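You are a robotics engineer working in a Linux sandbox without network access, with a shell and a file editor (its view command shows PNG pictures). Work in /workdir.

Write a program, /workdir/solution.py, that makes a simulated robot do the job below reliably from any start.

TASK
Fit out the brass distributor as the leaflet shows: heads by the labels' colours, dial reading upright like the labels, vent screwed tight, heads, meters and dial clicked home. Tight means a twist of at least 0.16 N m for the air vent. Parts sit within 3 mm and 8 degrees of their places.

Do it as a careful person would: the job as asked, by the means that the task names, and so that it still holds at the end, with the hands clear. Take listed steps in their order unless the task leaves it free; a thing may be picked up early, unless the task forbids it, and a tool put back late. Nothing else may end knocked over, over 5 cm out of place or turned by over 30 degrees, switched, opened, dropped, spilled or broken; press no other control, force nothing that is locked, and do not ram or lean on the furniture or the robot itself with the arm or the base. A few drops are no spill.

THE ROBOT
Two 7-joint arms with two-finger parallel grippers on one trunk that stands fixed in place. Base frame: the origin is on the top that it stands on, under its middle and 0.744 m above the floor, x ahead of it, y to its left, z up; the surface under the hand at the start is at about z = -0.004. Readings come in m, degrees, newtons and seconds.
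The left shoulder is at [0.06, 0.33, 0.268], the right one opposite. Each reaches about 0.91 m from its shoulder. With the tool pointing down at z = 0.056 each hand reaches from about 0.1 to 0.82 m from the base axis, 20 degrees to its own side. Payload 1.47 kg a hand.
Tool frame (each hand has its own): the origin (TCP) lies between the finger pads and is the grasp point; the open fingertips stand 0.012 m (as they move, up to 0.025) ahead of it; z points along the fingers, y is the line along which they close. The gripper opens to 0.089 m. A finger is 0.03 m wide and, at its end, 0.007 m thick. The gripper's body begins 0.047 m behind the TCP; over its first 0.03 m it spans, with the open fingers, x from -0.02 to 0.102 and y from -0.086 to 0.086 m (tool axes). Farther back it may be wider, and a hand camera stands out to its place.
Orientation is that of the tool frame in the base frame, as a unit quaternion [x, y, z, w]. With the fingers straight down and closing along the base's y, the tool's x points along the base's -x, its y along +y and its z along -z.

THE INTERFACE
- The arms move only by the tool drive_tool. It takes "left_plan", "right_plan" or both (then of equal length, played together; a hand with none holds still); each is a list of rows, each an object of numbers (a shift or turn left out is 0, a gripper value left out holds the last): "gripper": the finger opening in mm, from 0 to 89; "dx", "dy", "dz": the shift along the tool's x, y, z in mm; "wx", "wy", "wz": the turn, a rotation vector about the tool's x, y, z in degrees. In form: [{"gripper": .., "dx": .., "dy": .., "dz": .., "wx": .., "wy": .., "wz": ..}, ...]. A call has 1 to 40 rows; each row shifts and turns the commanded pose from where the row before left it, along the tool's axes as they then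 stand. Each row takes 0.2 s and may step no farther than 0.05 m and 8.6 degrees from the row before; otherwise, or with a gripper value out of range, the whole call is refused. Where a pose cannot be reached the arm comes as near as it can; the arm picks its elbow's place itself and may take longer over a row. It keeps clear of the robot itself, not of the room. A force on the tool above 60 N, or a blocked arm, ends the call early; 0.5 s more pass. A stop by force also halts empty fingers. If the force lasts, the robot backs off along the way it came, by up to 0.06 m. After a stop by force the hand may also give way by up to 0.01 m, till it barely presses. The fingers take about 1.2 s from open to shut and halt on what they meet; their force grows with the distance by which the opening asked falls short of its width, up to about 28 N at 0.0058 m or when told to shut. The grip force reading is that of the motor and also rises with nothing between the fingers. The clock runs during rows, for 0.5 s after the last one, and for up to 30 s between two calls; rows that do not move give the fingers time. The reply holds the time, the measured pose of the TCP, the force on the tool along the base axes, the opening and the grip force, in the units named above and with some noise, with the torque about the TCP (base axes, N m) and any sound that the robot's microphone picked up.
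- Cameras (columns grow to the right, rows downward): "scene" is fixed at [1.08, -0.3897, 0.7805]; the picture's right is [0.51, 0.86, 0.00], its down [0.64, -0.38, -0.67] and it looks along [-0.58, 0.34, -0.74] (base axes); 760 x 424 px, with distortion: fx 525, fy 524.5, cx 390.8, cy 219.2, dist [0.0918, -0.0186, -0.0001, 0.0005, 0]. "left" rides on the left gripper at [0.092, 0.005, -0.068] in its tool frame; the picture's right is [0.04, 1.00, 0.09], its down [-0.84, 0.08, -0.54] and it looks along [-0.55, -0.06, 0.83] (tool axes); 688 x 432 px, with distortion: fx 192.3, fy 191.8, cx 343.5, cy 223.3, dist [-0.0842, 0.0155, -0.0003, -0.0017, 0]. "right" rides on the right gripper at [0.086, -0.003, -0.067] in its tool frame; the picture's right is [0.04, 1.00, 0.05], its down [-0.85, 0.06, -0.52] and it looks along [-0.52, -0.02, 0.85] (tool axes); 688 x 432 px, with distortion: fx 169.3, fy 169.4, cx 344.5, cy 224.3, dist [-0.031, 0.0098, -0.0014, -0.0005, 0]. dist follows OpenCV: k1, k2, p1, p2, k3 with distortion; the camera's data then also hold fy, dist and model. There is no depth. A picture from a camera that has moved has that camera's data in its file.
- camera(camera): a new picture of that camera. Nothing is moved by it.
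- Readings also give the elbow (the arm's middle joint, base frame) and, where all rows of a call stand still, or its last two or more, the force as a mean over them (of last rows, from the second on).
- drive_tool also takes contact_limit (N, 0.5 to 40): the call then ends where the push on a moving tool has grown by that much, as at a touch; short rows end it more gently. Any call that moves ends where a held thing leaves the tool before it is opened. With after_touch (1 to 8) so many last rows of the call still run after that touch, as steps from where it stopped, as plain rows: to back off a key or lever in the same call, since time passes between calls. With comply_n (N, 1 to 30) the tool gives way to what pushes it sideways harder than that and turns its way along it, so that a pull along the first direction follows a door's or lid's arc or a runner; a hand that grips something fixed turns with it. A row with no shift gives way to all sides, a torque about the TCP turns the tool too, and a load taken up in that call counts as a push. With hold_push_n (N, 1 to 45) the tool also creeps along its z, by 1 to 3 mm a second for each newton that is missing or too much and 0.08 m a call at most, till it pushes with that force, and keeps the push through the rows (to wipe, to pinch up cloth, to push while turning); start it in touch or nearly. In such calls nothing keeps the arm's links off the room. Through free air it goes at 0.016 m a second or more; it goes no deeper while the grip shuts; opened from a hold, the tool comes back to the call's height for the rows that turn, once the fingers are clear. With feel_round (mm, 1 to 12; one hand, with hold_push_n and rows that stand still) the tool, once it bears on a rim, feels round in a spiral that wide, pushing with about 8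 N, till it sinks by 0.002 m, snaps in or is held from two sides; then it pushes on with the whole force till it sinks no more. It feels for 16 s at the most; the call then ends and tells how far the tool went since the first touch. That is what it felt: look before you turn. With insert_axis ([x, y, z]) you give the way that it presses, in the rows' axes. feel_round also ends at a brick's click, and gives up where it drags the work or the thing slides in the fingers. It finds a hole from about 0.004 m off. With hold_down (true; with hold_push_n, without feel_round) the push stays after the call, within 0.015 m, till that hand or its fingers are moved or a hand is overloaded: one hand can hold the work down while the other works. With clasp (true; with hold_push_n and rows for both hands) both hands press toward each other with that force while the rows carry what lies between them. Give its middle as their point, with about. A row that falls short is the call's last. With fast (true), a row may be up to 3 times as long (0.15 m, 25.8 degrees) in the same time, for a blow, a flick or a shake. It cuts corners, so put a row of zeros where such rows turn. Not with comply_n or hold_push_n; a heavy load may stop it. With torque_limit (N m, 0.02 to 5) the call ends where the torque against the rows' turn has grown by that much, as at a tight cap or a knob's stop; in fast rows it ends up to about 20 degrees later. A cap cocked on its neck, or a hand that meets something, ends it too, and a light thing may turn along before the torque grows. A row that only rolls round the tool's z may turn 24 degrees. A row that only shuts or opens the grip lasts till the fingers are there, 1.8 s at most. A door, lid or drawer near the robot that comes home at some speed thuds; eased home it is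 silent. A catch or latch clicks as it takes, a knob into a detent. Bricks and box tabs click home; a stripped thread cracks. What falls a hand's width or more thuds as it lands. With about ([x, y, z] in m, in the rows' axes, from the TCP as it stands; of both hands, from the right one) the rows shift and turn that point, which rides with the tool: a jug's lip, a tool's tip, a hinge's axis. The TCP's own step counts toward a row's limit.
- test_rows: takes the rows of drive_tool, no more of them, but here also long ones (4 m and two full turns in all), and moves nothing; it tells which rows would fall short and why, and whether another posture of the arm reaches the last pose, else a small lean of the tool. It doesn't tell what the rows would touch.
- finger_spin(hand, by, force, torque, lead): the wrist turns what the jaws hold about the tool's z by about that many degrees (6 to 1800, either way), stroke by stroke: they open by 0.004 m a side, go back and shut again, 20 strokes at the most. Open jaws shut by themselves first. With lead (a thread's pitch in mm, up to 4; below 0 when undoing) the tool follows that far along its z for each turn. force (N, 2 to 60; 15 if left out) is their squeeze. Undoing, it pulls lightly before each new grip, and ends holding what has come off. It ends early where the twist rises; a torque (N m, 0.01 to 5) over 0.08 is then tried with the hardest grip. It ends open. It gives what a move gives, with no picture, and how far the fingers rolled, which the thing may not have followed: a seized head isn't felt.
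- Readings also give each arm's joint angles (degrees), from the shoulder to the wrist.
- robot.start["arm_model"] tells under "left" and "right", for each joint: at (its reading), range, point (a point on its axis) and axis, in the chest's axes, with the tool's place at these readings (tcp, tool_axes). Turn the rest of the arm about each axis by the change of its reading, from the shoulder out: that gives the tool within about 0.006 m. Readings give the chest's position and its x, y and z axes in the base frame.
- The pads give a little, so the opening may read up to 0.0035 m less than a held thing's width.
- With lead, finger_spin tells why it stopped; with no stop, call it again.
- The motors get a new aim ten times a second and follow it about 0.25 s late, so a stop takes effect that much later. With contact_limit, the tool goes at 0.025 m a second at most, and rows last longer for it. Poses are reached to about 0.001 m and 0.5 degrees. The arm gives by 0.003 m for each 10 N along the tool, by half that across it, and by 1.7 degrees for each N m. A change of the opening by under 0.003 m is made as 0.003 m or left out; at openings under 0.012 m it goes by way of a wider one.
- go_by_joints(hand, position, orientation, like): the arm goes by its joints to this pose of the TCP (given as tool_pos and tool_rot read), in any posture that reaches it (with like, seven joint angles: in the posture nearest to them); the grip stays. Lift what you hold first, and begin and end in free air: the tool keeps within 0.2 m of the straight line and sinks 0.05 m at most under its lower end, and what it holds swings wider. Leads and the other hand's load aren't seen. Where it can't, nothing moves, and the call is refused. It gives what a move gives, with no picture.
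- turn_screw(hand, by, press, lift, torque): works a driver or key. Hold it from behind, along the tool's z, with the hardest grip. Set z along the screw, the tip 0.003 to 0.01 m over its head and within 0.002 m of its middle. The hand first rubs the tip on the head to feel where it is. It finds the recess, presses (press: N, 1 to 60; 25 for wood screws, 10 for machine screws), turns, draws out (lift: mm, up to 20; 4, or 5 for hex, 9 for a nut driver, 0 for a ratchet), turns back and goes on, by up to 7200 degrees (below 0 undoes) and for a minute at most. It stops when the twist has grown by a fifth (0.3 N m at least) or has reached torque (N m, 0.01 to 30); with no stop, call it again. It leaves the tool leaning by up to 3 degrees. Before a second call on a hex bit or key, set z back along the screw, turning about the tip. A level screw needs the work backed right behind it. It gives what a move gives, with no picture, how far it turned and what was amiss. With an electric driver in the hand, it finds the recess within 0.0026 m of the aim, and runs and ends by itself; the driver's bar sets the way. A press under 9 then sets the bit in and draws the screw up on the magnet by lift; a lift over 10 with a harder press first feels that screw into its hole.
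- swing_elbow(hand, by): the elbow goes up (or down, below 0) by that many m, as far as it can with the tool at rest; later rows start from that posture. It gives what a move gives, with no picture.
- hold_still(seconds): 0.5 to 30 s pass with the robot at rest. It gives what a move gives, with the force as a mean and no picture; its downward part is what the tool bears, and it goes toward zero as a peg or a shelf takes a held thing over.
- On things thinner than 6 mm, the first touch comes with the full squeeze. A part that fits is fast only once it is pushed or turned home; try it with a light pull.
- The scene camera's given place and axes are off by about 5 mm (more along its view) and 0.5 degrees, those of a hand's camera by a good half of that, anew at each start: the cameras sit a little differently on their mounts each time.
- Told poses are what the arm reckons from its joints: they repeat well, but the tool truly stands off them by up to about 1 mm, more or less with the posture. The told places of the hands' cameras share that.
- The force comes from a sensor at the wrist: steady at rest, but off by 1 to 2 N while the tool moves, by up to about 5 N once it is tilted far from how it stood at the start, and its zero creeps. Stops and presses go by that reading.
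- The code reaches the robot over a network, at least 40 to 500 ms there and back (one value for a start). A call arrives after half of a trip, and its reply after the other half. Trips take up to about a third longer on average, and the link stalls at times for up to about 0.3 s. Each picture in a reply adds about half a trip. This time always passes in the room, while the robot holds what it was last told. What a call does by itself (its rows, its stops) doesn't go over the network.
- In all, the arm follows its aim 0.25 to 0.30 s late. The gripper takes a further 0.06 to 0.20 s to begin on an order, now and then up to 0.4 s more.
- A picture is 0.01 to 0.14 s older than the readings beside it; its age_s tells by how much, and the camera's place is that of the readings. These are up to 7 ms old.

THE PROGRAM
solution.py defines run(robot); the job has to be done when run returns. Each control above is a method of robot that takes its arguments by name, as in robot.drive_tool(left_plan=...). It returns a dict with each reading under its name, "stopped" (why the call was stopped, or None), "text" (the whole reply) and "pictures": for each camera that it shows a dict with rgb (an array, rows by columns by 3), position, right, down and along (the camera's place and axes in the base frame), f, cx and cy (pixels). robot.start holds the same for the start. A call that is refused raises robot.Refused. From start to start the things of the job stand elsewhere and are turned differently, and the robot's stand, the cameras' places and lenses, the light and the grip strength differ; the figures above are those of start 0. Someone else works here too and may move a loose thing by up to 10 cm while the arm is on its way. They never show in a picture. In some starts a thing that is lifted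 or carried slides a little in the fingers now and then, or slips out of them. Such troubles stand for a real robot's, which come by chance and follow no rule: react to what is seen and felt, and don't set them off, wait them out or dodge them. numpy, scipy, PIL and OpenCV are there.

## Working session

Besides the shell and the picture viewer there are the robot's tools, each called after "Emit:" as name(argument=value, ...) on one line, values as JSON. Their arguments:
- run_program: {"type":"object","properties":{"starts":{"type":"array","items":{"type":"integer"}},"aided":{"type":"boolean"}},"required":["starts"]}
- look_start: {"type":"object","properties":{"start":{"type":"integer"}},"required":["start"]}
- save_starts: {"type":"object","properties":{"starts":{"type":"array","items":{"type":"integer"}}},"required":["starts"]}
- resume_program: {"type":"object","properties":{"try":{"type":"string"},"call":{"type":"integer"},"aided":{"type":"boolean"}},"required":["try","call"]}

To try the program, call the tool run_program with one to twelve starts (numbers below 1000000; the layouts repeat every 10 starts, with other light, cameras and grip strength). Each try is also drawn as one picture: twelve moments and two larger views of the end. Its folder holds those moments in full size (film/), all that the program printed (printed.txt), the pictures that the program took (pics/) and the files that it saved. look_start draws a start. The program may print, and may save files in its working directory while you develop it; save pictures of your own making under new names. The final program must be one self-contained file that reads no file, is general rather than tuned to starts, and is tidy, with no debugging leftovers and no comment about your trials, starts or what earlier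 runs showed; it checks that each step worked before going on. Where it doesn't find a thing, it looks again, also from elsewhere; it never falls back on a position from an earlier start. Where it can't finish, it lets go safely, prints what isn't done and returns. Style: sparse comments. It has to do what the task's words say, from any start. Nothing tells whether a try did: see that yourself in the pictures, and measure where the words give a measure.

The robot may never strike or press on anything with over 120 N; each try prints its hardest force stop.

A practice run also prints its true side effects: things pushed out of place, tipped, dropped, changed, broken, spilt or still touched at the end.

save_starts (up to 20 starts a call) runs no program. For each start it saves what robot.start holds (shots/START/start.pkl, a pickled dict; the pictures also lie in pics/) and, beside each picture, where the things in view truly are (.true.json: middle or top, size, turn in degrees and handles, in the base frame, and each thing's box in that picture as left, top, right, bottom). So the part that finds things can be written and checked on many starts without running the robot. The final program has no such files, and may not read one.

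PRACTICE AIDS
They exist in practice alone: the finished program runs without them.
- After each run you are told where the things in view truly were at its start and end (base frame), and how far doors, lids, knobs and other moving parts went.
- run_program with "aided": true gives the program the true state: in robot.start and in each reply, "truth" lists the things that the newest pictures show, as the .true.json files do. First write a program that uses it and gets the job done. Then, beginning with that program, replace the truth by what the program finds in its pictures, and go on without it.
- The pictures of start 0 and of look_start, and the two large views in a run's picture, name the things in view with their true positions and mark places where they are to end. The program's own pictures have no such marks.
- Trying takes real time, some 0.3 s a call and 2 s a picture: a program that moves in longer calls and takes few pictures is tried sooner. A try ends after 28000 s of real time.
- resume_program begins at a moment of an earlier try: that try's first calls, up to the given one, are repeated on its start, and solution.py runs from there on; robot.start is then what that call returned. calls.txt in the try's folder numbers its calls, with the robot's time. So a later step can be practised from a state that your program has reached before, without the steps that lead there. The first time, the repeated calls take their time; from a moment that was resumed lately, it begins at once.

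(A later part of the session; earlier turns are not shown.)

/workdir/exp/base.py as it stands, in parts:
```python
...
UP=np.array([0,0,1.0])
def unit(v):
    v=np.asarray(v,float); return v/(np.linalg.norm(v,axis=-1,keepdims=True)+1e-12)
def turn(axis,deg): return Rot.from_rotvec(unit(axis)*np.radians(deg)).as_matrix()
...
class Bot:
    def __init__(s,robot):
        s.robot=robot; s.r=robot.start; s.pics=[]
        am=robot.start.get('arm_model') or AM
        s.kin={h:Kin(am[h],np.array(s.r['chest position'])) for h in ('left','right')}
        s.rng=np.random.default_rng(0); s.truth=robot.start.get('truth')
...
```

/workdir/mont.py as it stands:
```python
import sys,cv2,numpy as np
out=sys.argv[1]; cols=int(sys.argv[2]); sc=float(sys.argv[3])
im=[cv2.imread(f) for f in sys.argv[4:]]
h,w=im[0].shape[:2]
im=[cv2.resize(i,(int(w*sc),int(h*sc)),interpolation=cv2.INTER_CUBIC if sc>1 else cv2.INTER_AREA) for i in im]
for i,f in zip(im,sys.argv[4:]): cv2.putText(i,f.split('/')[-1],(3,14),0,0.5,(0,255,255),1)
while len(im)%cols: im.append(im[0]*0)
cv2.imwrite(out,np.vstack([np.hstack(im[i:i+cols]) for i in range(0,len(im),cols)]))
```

```bash
cd /workdir; grep -E "REFUSED|NO IK|\{'[a-z ]+':.*\} rt" runs/003_start0/printed.txt | grep -v hold_still | cut -c1-250; head -12 runs/003_start0/printed.txt | cut -c1-200; cd runs/003_start0/pics; ls *.png | tr '\n' ' '; F=($(ls *.png | grep -v ^000)); python3 - ${F[@]:0:4} <<'EOF'
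import sys,cv2,numpy as np
im=[cv2.resize(cv2.imread(f)[:330,100:600],None,fx=1.8,fy=1.8,interpolation=cv2.INTER_CUBIC) for f in sys.argv[1:]]
cv2.imwrite('/workdir/v/a.png',np.vstack([np.hstack(im[:2]),np.hstack(im[2:])]))
EOF
```

```text
  want [ 0.42 -0.5   0.3 ] [-25. -16.  -0. 121.  -0.  74.  35.]
go_by_joints {} 4.3 right [0.4201, -0.5, 0.3003] F [0.2, -0.3, -0.3] T [0.04, 0.03, 0.0] gap 0.0889 0.1 q [-22 -16  -3 121  -1  74  36] {} rt 2.3
  want [0.48 0.05 0.3 ] [ 34.   5.  -0.  99.   0.  76. -56.]
go_by_joints {} 6.8 left [0.4801, 0.0503, 0.3] F [-0.3, -0.1, 0.4] T [0.02, -0.05, 0.0] gap 0.0889 0.1 q [ 28   5   6  99   0  76 -56] {} rt 1.2
  want [0.2097 0.0485 0.2951] [ 53. -29.   2. 133.  10.  80.  68.]
go_by_joints {} 10.0 left [0.2096, 0.0484, 0.2946] F [0.0, 0.0, 0.1] T [0.0, 0.0, 0.01] gap 0.0889 0.0 q [ 55 -29   0 133  10  80  69] {} rt 1.8
hold_still {'seconds': 0.5} 11.1 right [0.4201, -0.4998, 0.3003] F [0.1, -0.2, -0.4] T [0.01, 0.01, 0.0] gap 0.0889 0.1 q [-22 -16  -3 121  -1  74  35] {} rt 0.5
  want [ 0.2447 -0.1015  0.2951] [ 63.  -0.  -1. 106.  10.  76.  76.]
go_by_joints {} 12.7 left [0.244, -0.1018, 0.2954] F [-0.2, 0.1, 0.1] T [-0.02, -0.03, 0.02] gap 0.0889 0.2 q [ 56   0   6 106  10  76  75] {} rt 0.8
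hold_still {'seconds': 0.5} 13.8 right [0.4201, -0.4997, 0.3003] F [0.3, -0.3, -0.3] T [0.04, 0.04, 0.0] gap 0.0889 0.0 q [-22 -16  -3 121  -1  74  35] {} rt 0.7
  want [0.2253 0.06   0.2113] [ 56. -28.  -0. 146.   5.  64.  69.]
go_by_joints {} 15.6 left [0.2254, 0.0606, 0.2108] F [-0.1, 0.1, 0.0] T [-0.03, -0.01, 0.0] gap 0.0889 0.0 q [ 55 -28   0 146   6  64  69] {} rt 0.9
000_left.png 000_right.png 000_scene.png 006_left.png 010_left.png 013_left.png 017_left.png 020_left.png 024_left.png 027_left.png 031_left.png 035_left.png 038_left.png 042_left.png 045_left.png 049_left.png 052_left.png 056_left.png 061_left.png 066_left.png 071_left.png 077_right.png 082_right.png 087_right.png 092_right.png 097_right.png 102_right.png 105_right.png 109_right.png 111_scene.png 
```

View /workdir/v/a.png

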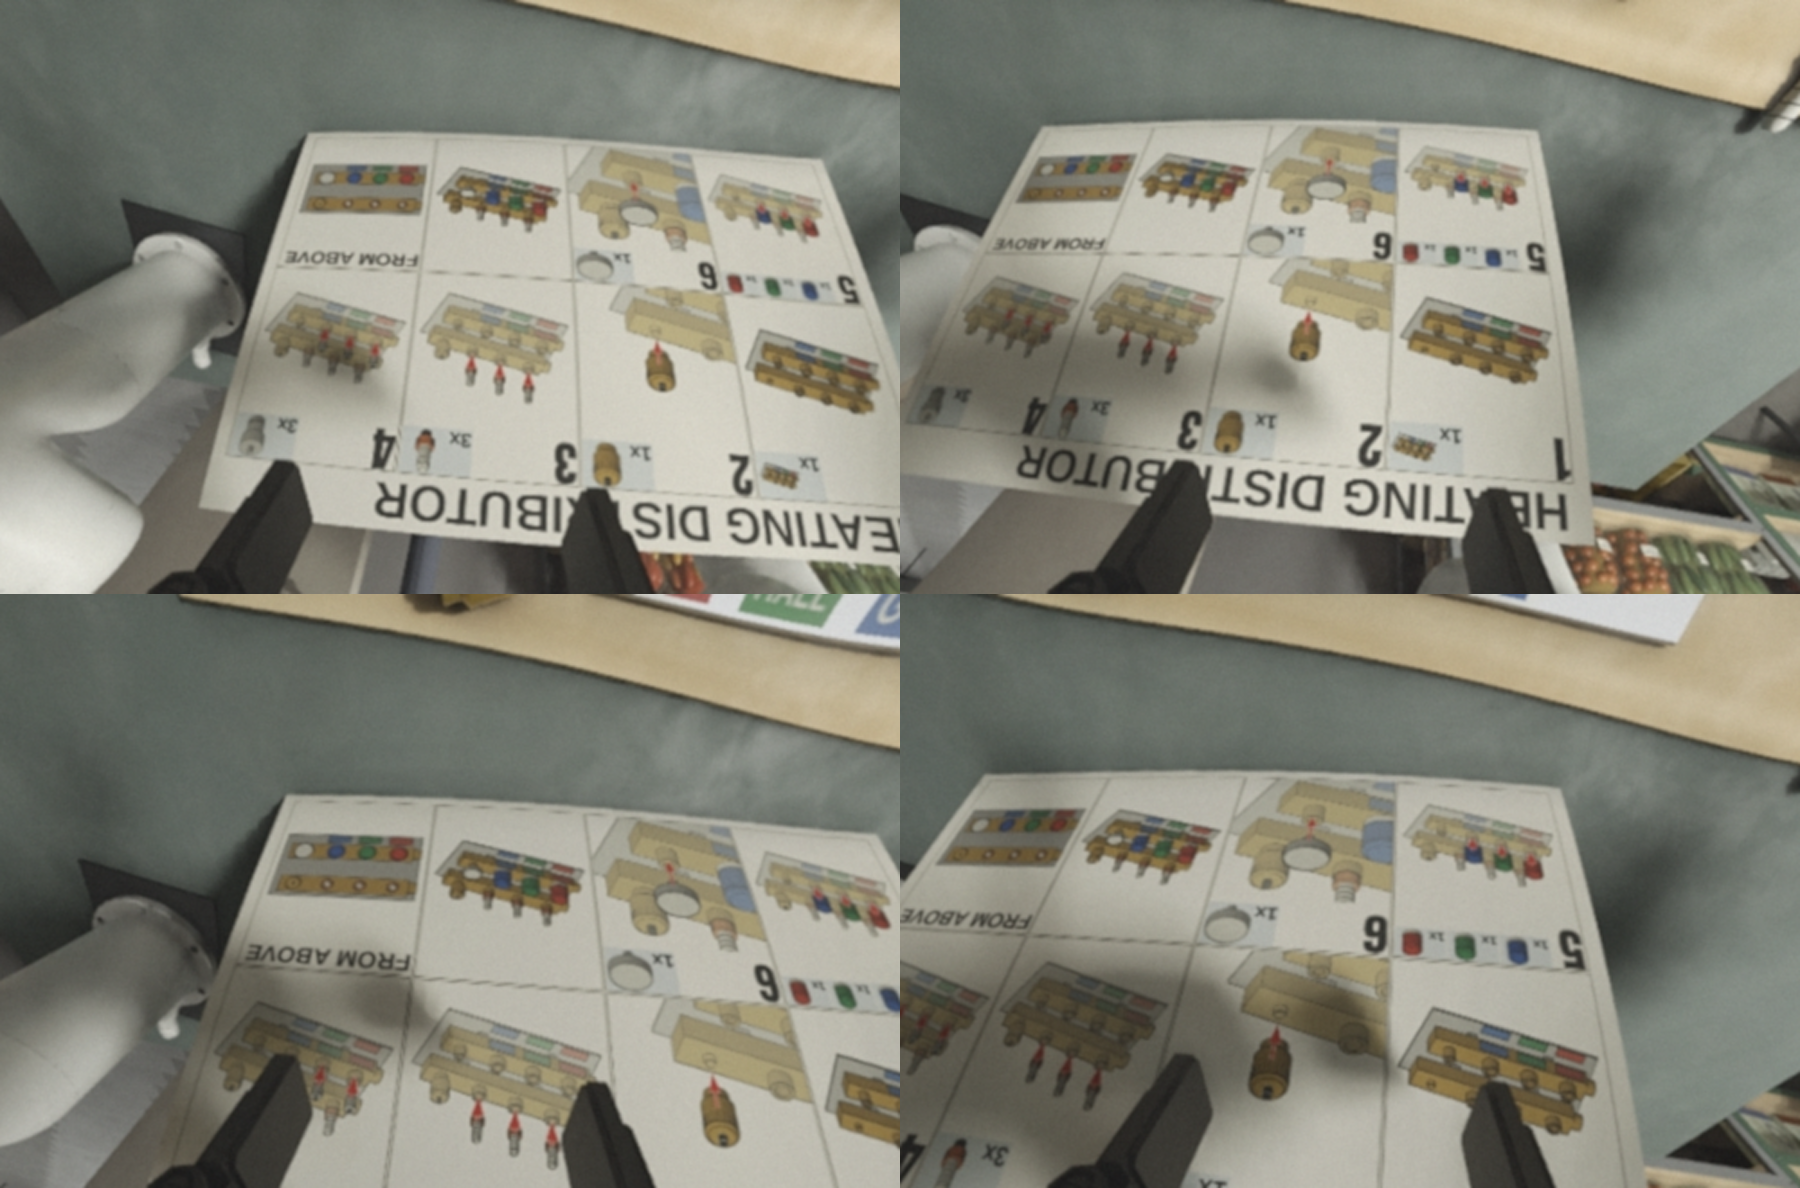

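```bash
cd /workdir/runs/003_start0/pics; python3 /workdir/mont.py /workdir/v/a.png 2 1.4 020_left.png 024_left.png 031_left.png 035_left.png 045_left.png 049_left.png;  python3 /workdir/mont.py /workdir/v/b.png 3 0.95 056_left.png 061_left.png 066_left.png 071_left.png 077_right.png 082_right.png 087_right.png 092_right.png 097_right.png
```

```text
(no output)
```

View /workdir/v/a.png

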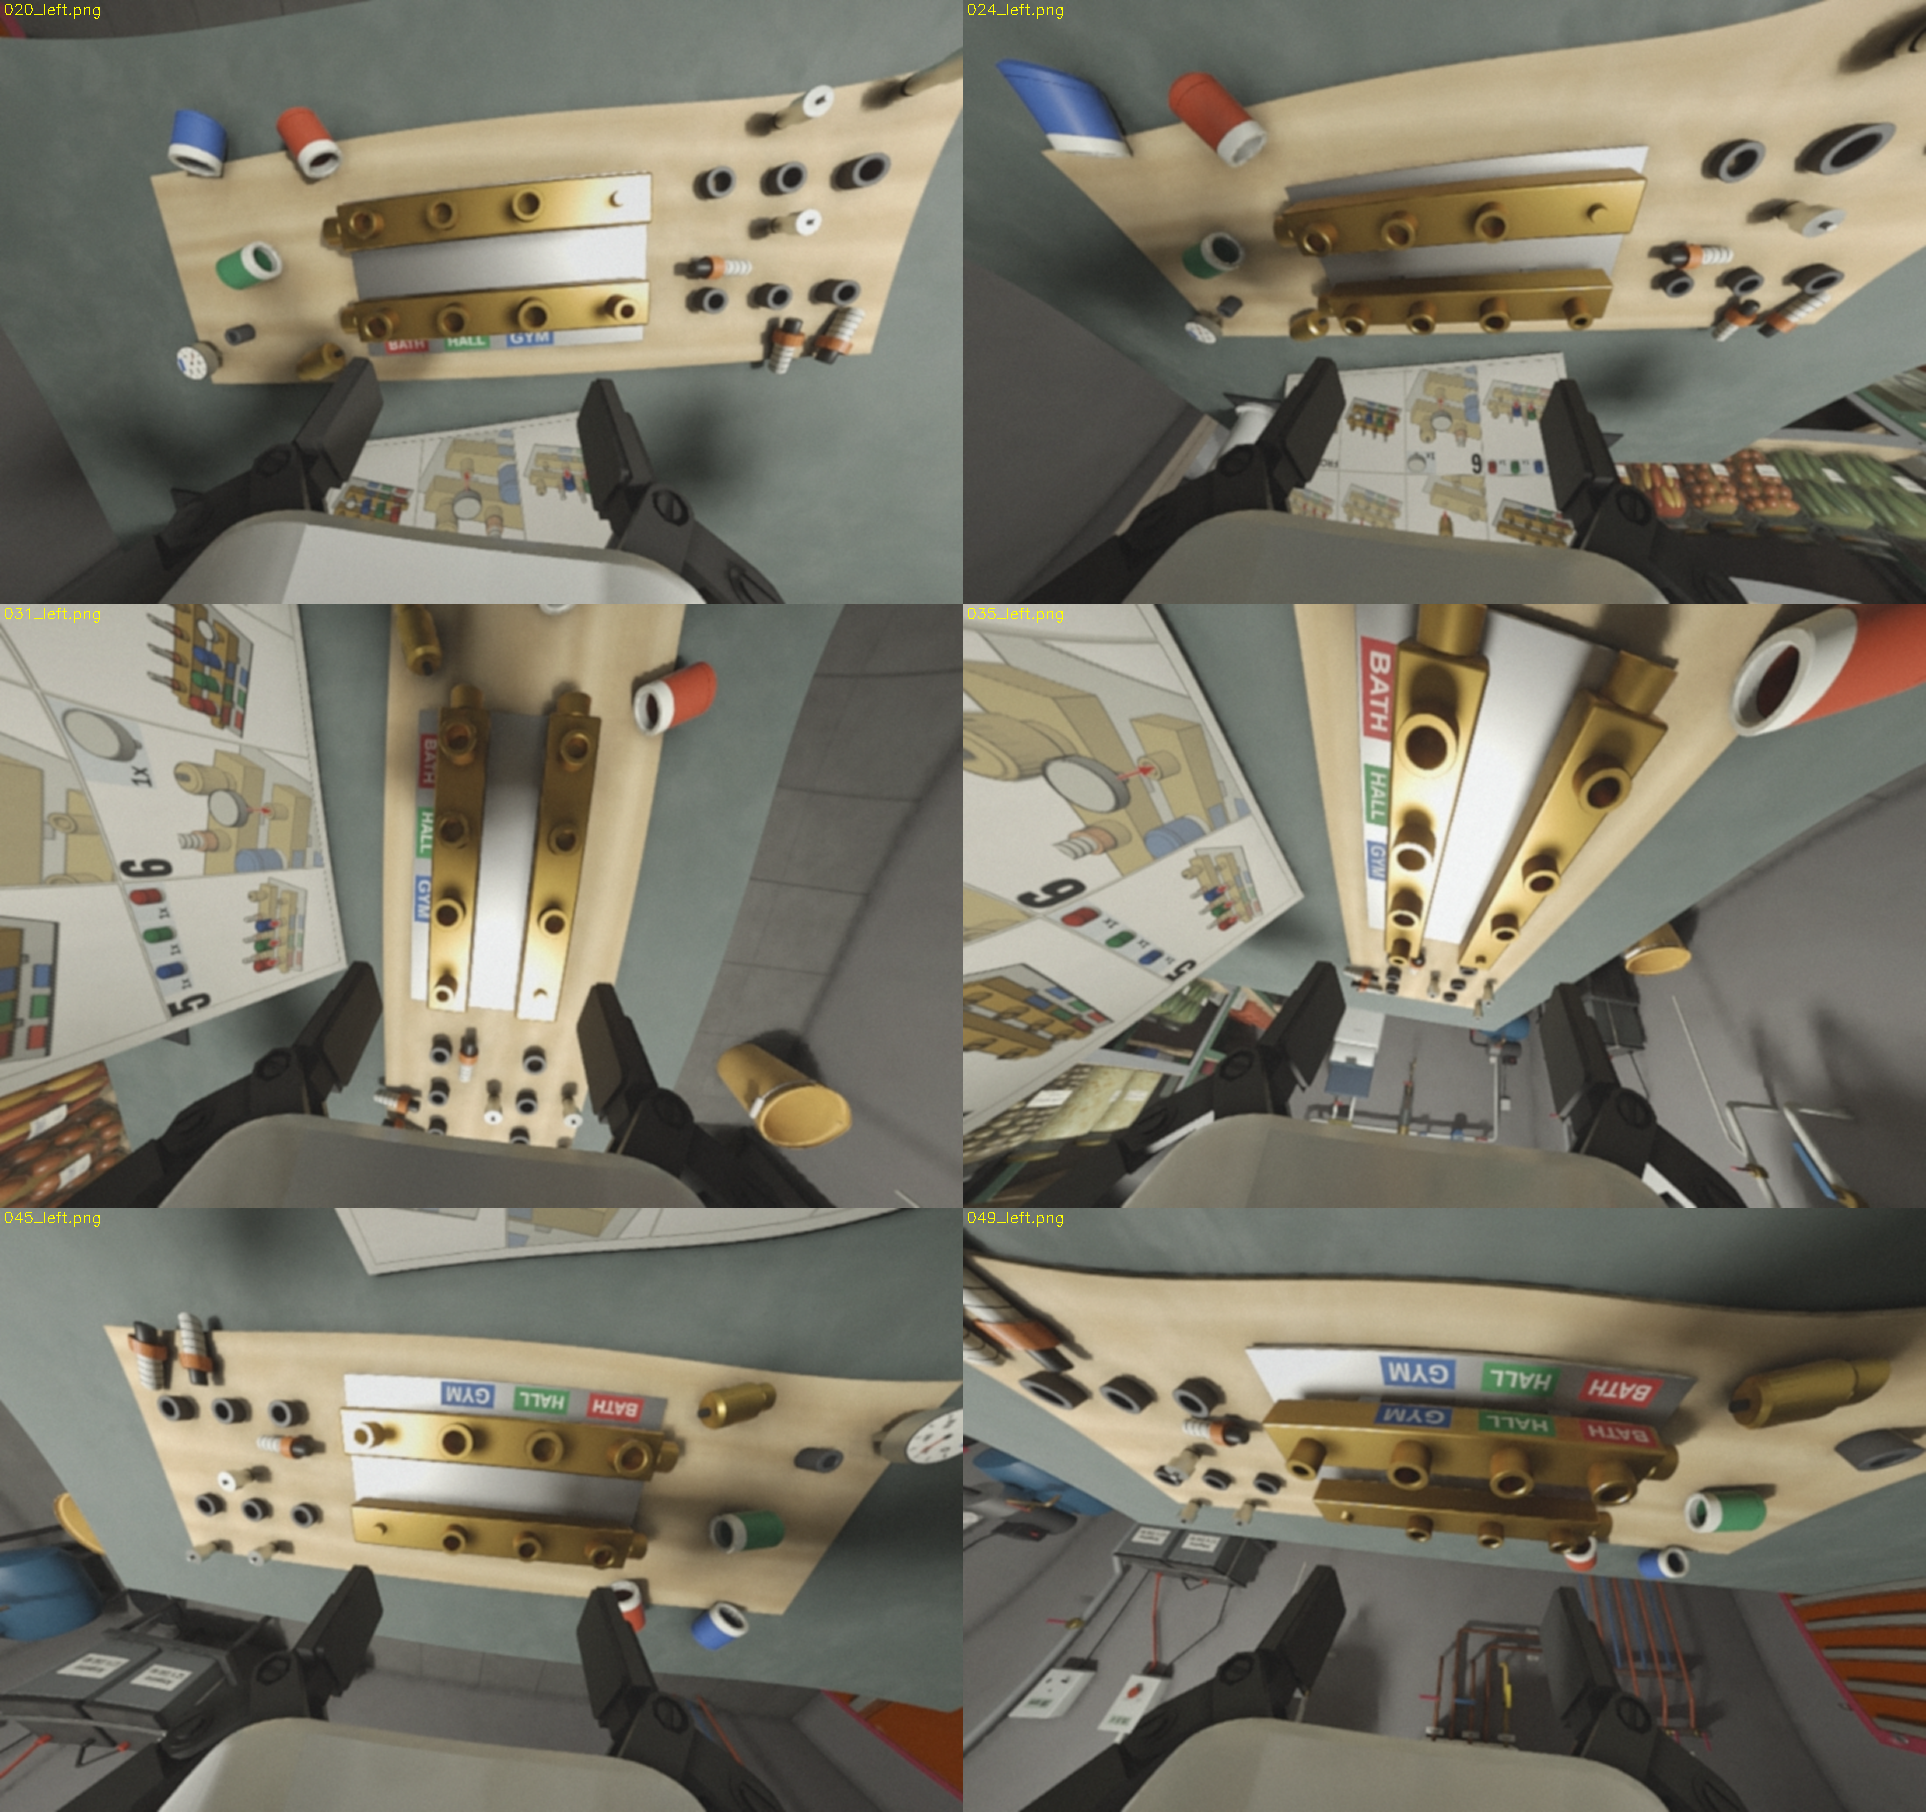

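View /workdir/v/b.png

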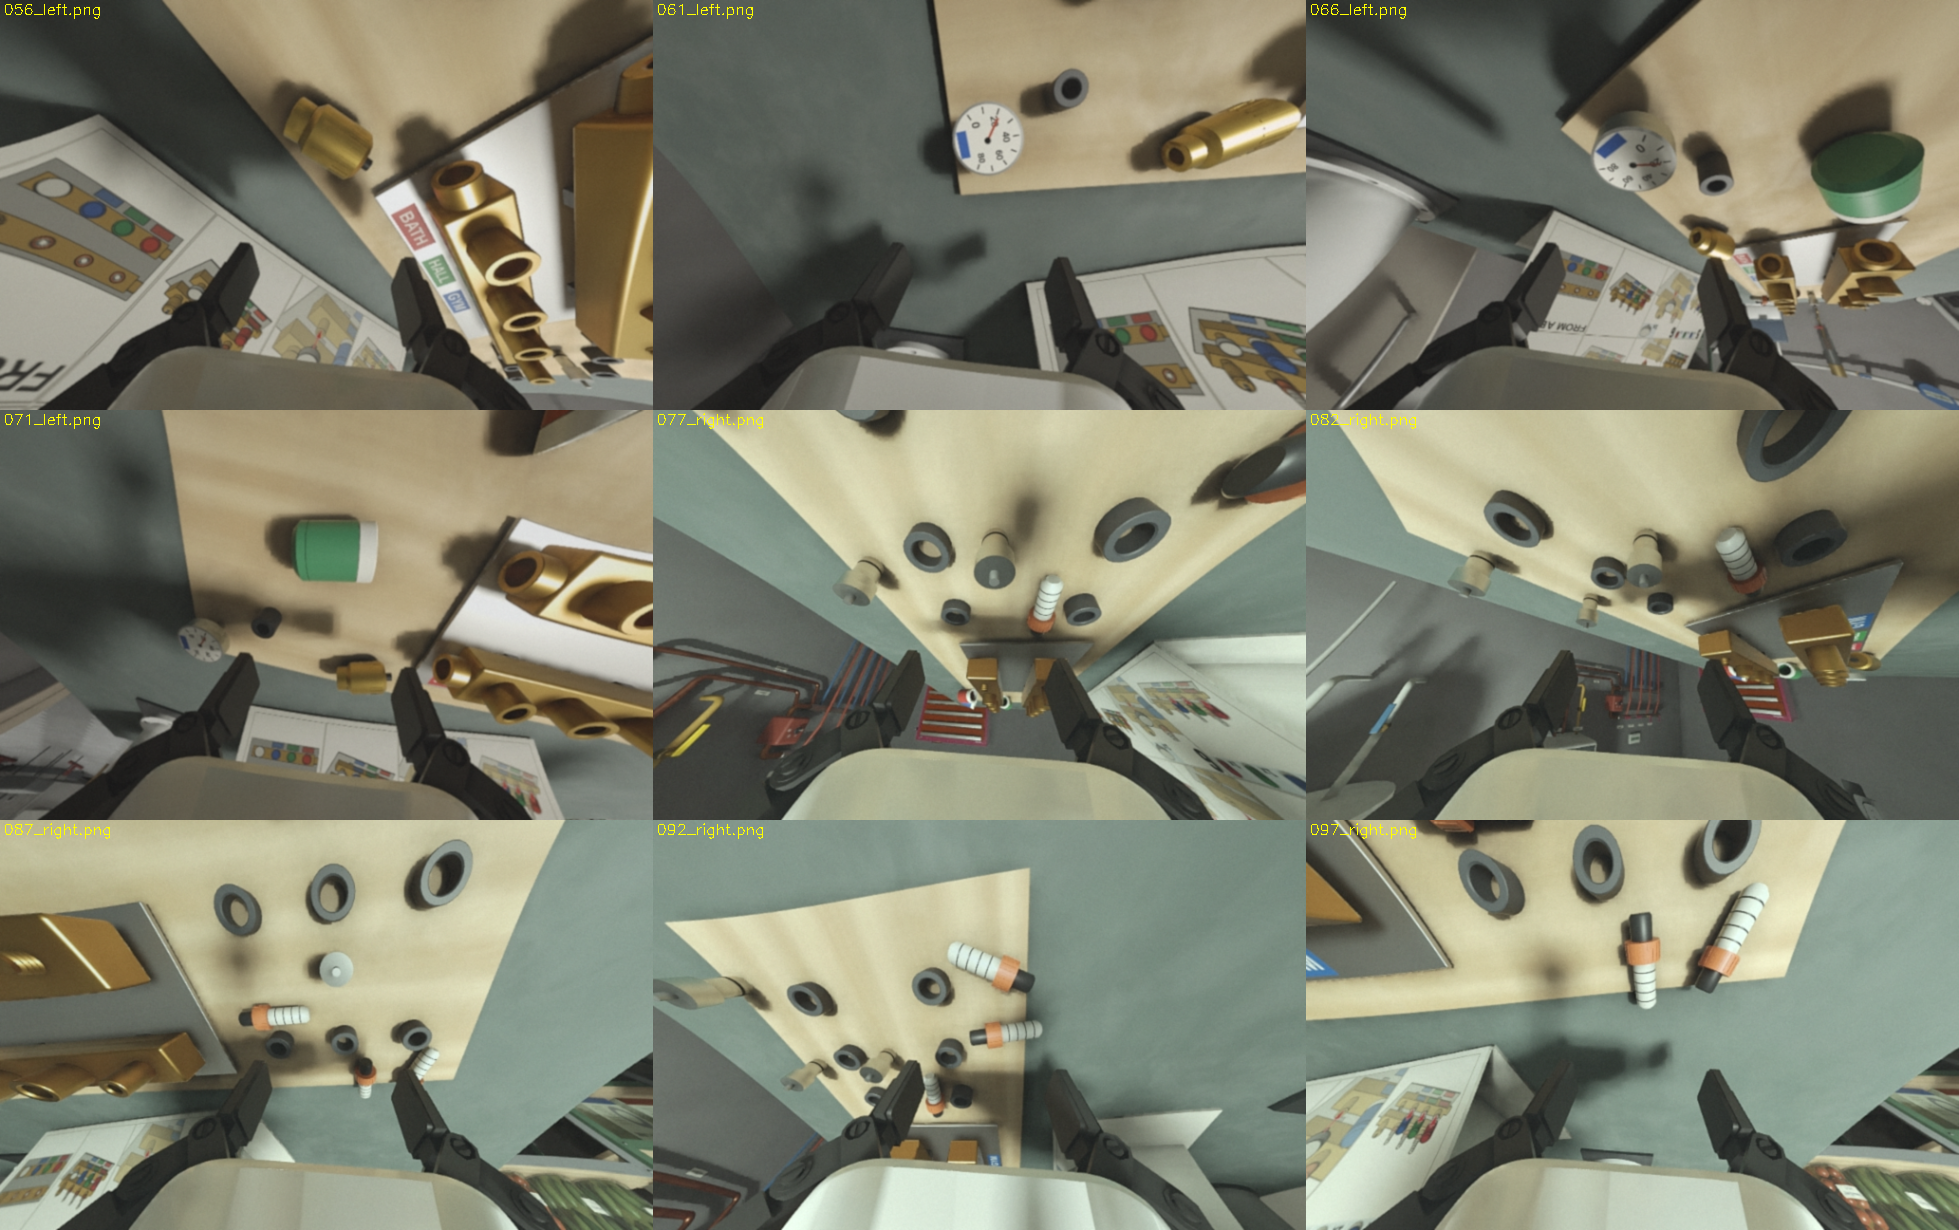

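```bash
cd /workdir; cat > exp/meas.py <<'EOF'
import numpy as np, cv2, pickle
exec(open('/workdir/exp/base.py').read())
P=pickle.load(open('/workdir/runs/003_start0/pics.pkl','rb'))
def proj(p,X):
    c=(X-p['position'])@np.array([p['right'],p['down'],p['along']]).T
    x,y=c[...,0]/c[...,2],c[...,1]/c[...,2]; r=x*x+y*y; k1,k2,p1,p2,k3=p['dist']; g=1+r*(k1+r*(k2+r*k3))
    return np.stack([(x*g+2*p1*x*y+p2*(r+2*x*x))*p['f']+p['cx'],(y*g+p1*(r+2*y*y)+2*p2*x*y)*p['fy']+p['cy']],-1)
def plane(p,o,u,v,W,H,k,tick=10):
    a,b=np.meshgrid(np.arange(-W*k,W*k)/k/1000,-np.arange(-H*k,H*k)/k/1000)
    m=proj(p,np.array(o)+a[...,None]*u+b[...,None]*v).astype('f4')
    im=cv2.remap(p['rgb'][...,::-1].copy(),m,None,cv2.INTER_CUBIC)
    for t in range(-(W//tick)*tick,W,tick):
        for s in range(-(H//tick)*tick,H+1,tick):
            cv2.circle(im,(int((W+t)*k),int((H-s)*k)),1,(255,0,255),-1)
        cv2.putText(im,str(t),(int((W+t)*k)-10,12),0,0.4,(0,255,255))
    for s in range(-(H//tick)*tick,H,tick): cv2.putText(im,str(s),(0,int((H-s)*k)+4),0,0.4,(0,255,255))
    return im
if __name__=='__main__':
    R=turn(UP,-81); u,v=R[:,0],R[:,1]
    cv2.imwrite('v/a.png',np.vstack([plane(P[11],[0.496,-0.067,0.008],u,v,150,85,5),plane(P[4],[0.496,-0.067,0.05],u,v,150,85,5)]))
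    im=[]
    for i,c,yaw in ((14,[0.393,0.103,0.019],-60),(15,[0.381,0.248,0.036],-167),(17,[0.487,0.174,0.022],-68),(22,[0.449,-0.355,0.014],0)):
        R=turn(UP,yaw); im.append(plane(P[i],c,R[:,0],R[:,1],35,35,7))
    for i,c in ((19,[0.559,-0.318,0.0225]),(19,[0.643,-0.298,0.0225]),(17,[0.381,0.248,0.0205]),(16,[0.393,0.103,0.019])):
        d=unit(np.array(c)-P[i]['position']); u=unit(np.cross(d,UP)); im.append(plane(P[i],c,u,UP,35,35,7))
    cv2.imwrite('v/b.png',np.vstack([np.hstack(im[:4]),np.hstack(im[4:])]))
EOF
python3 exp/meas.py
```

```text
(no output)
```

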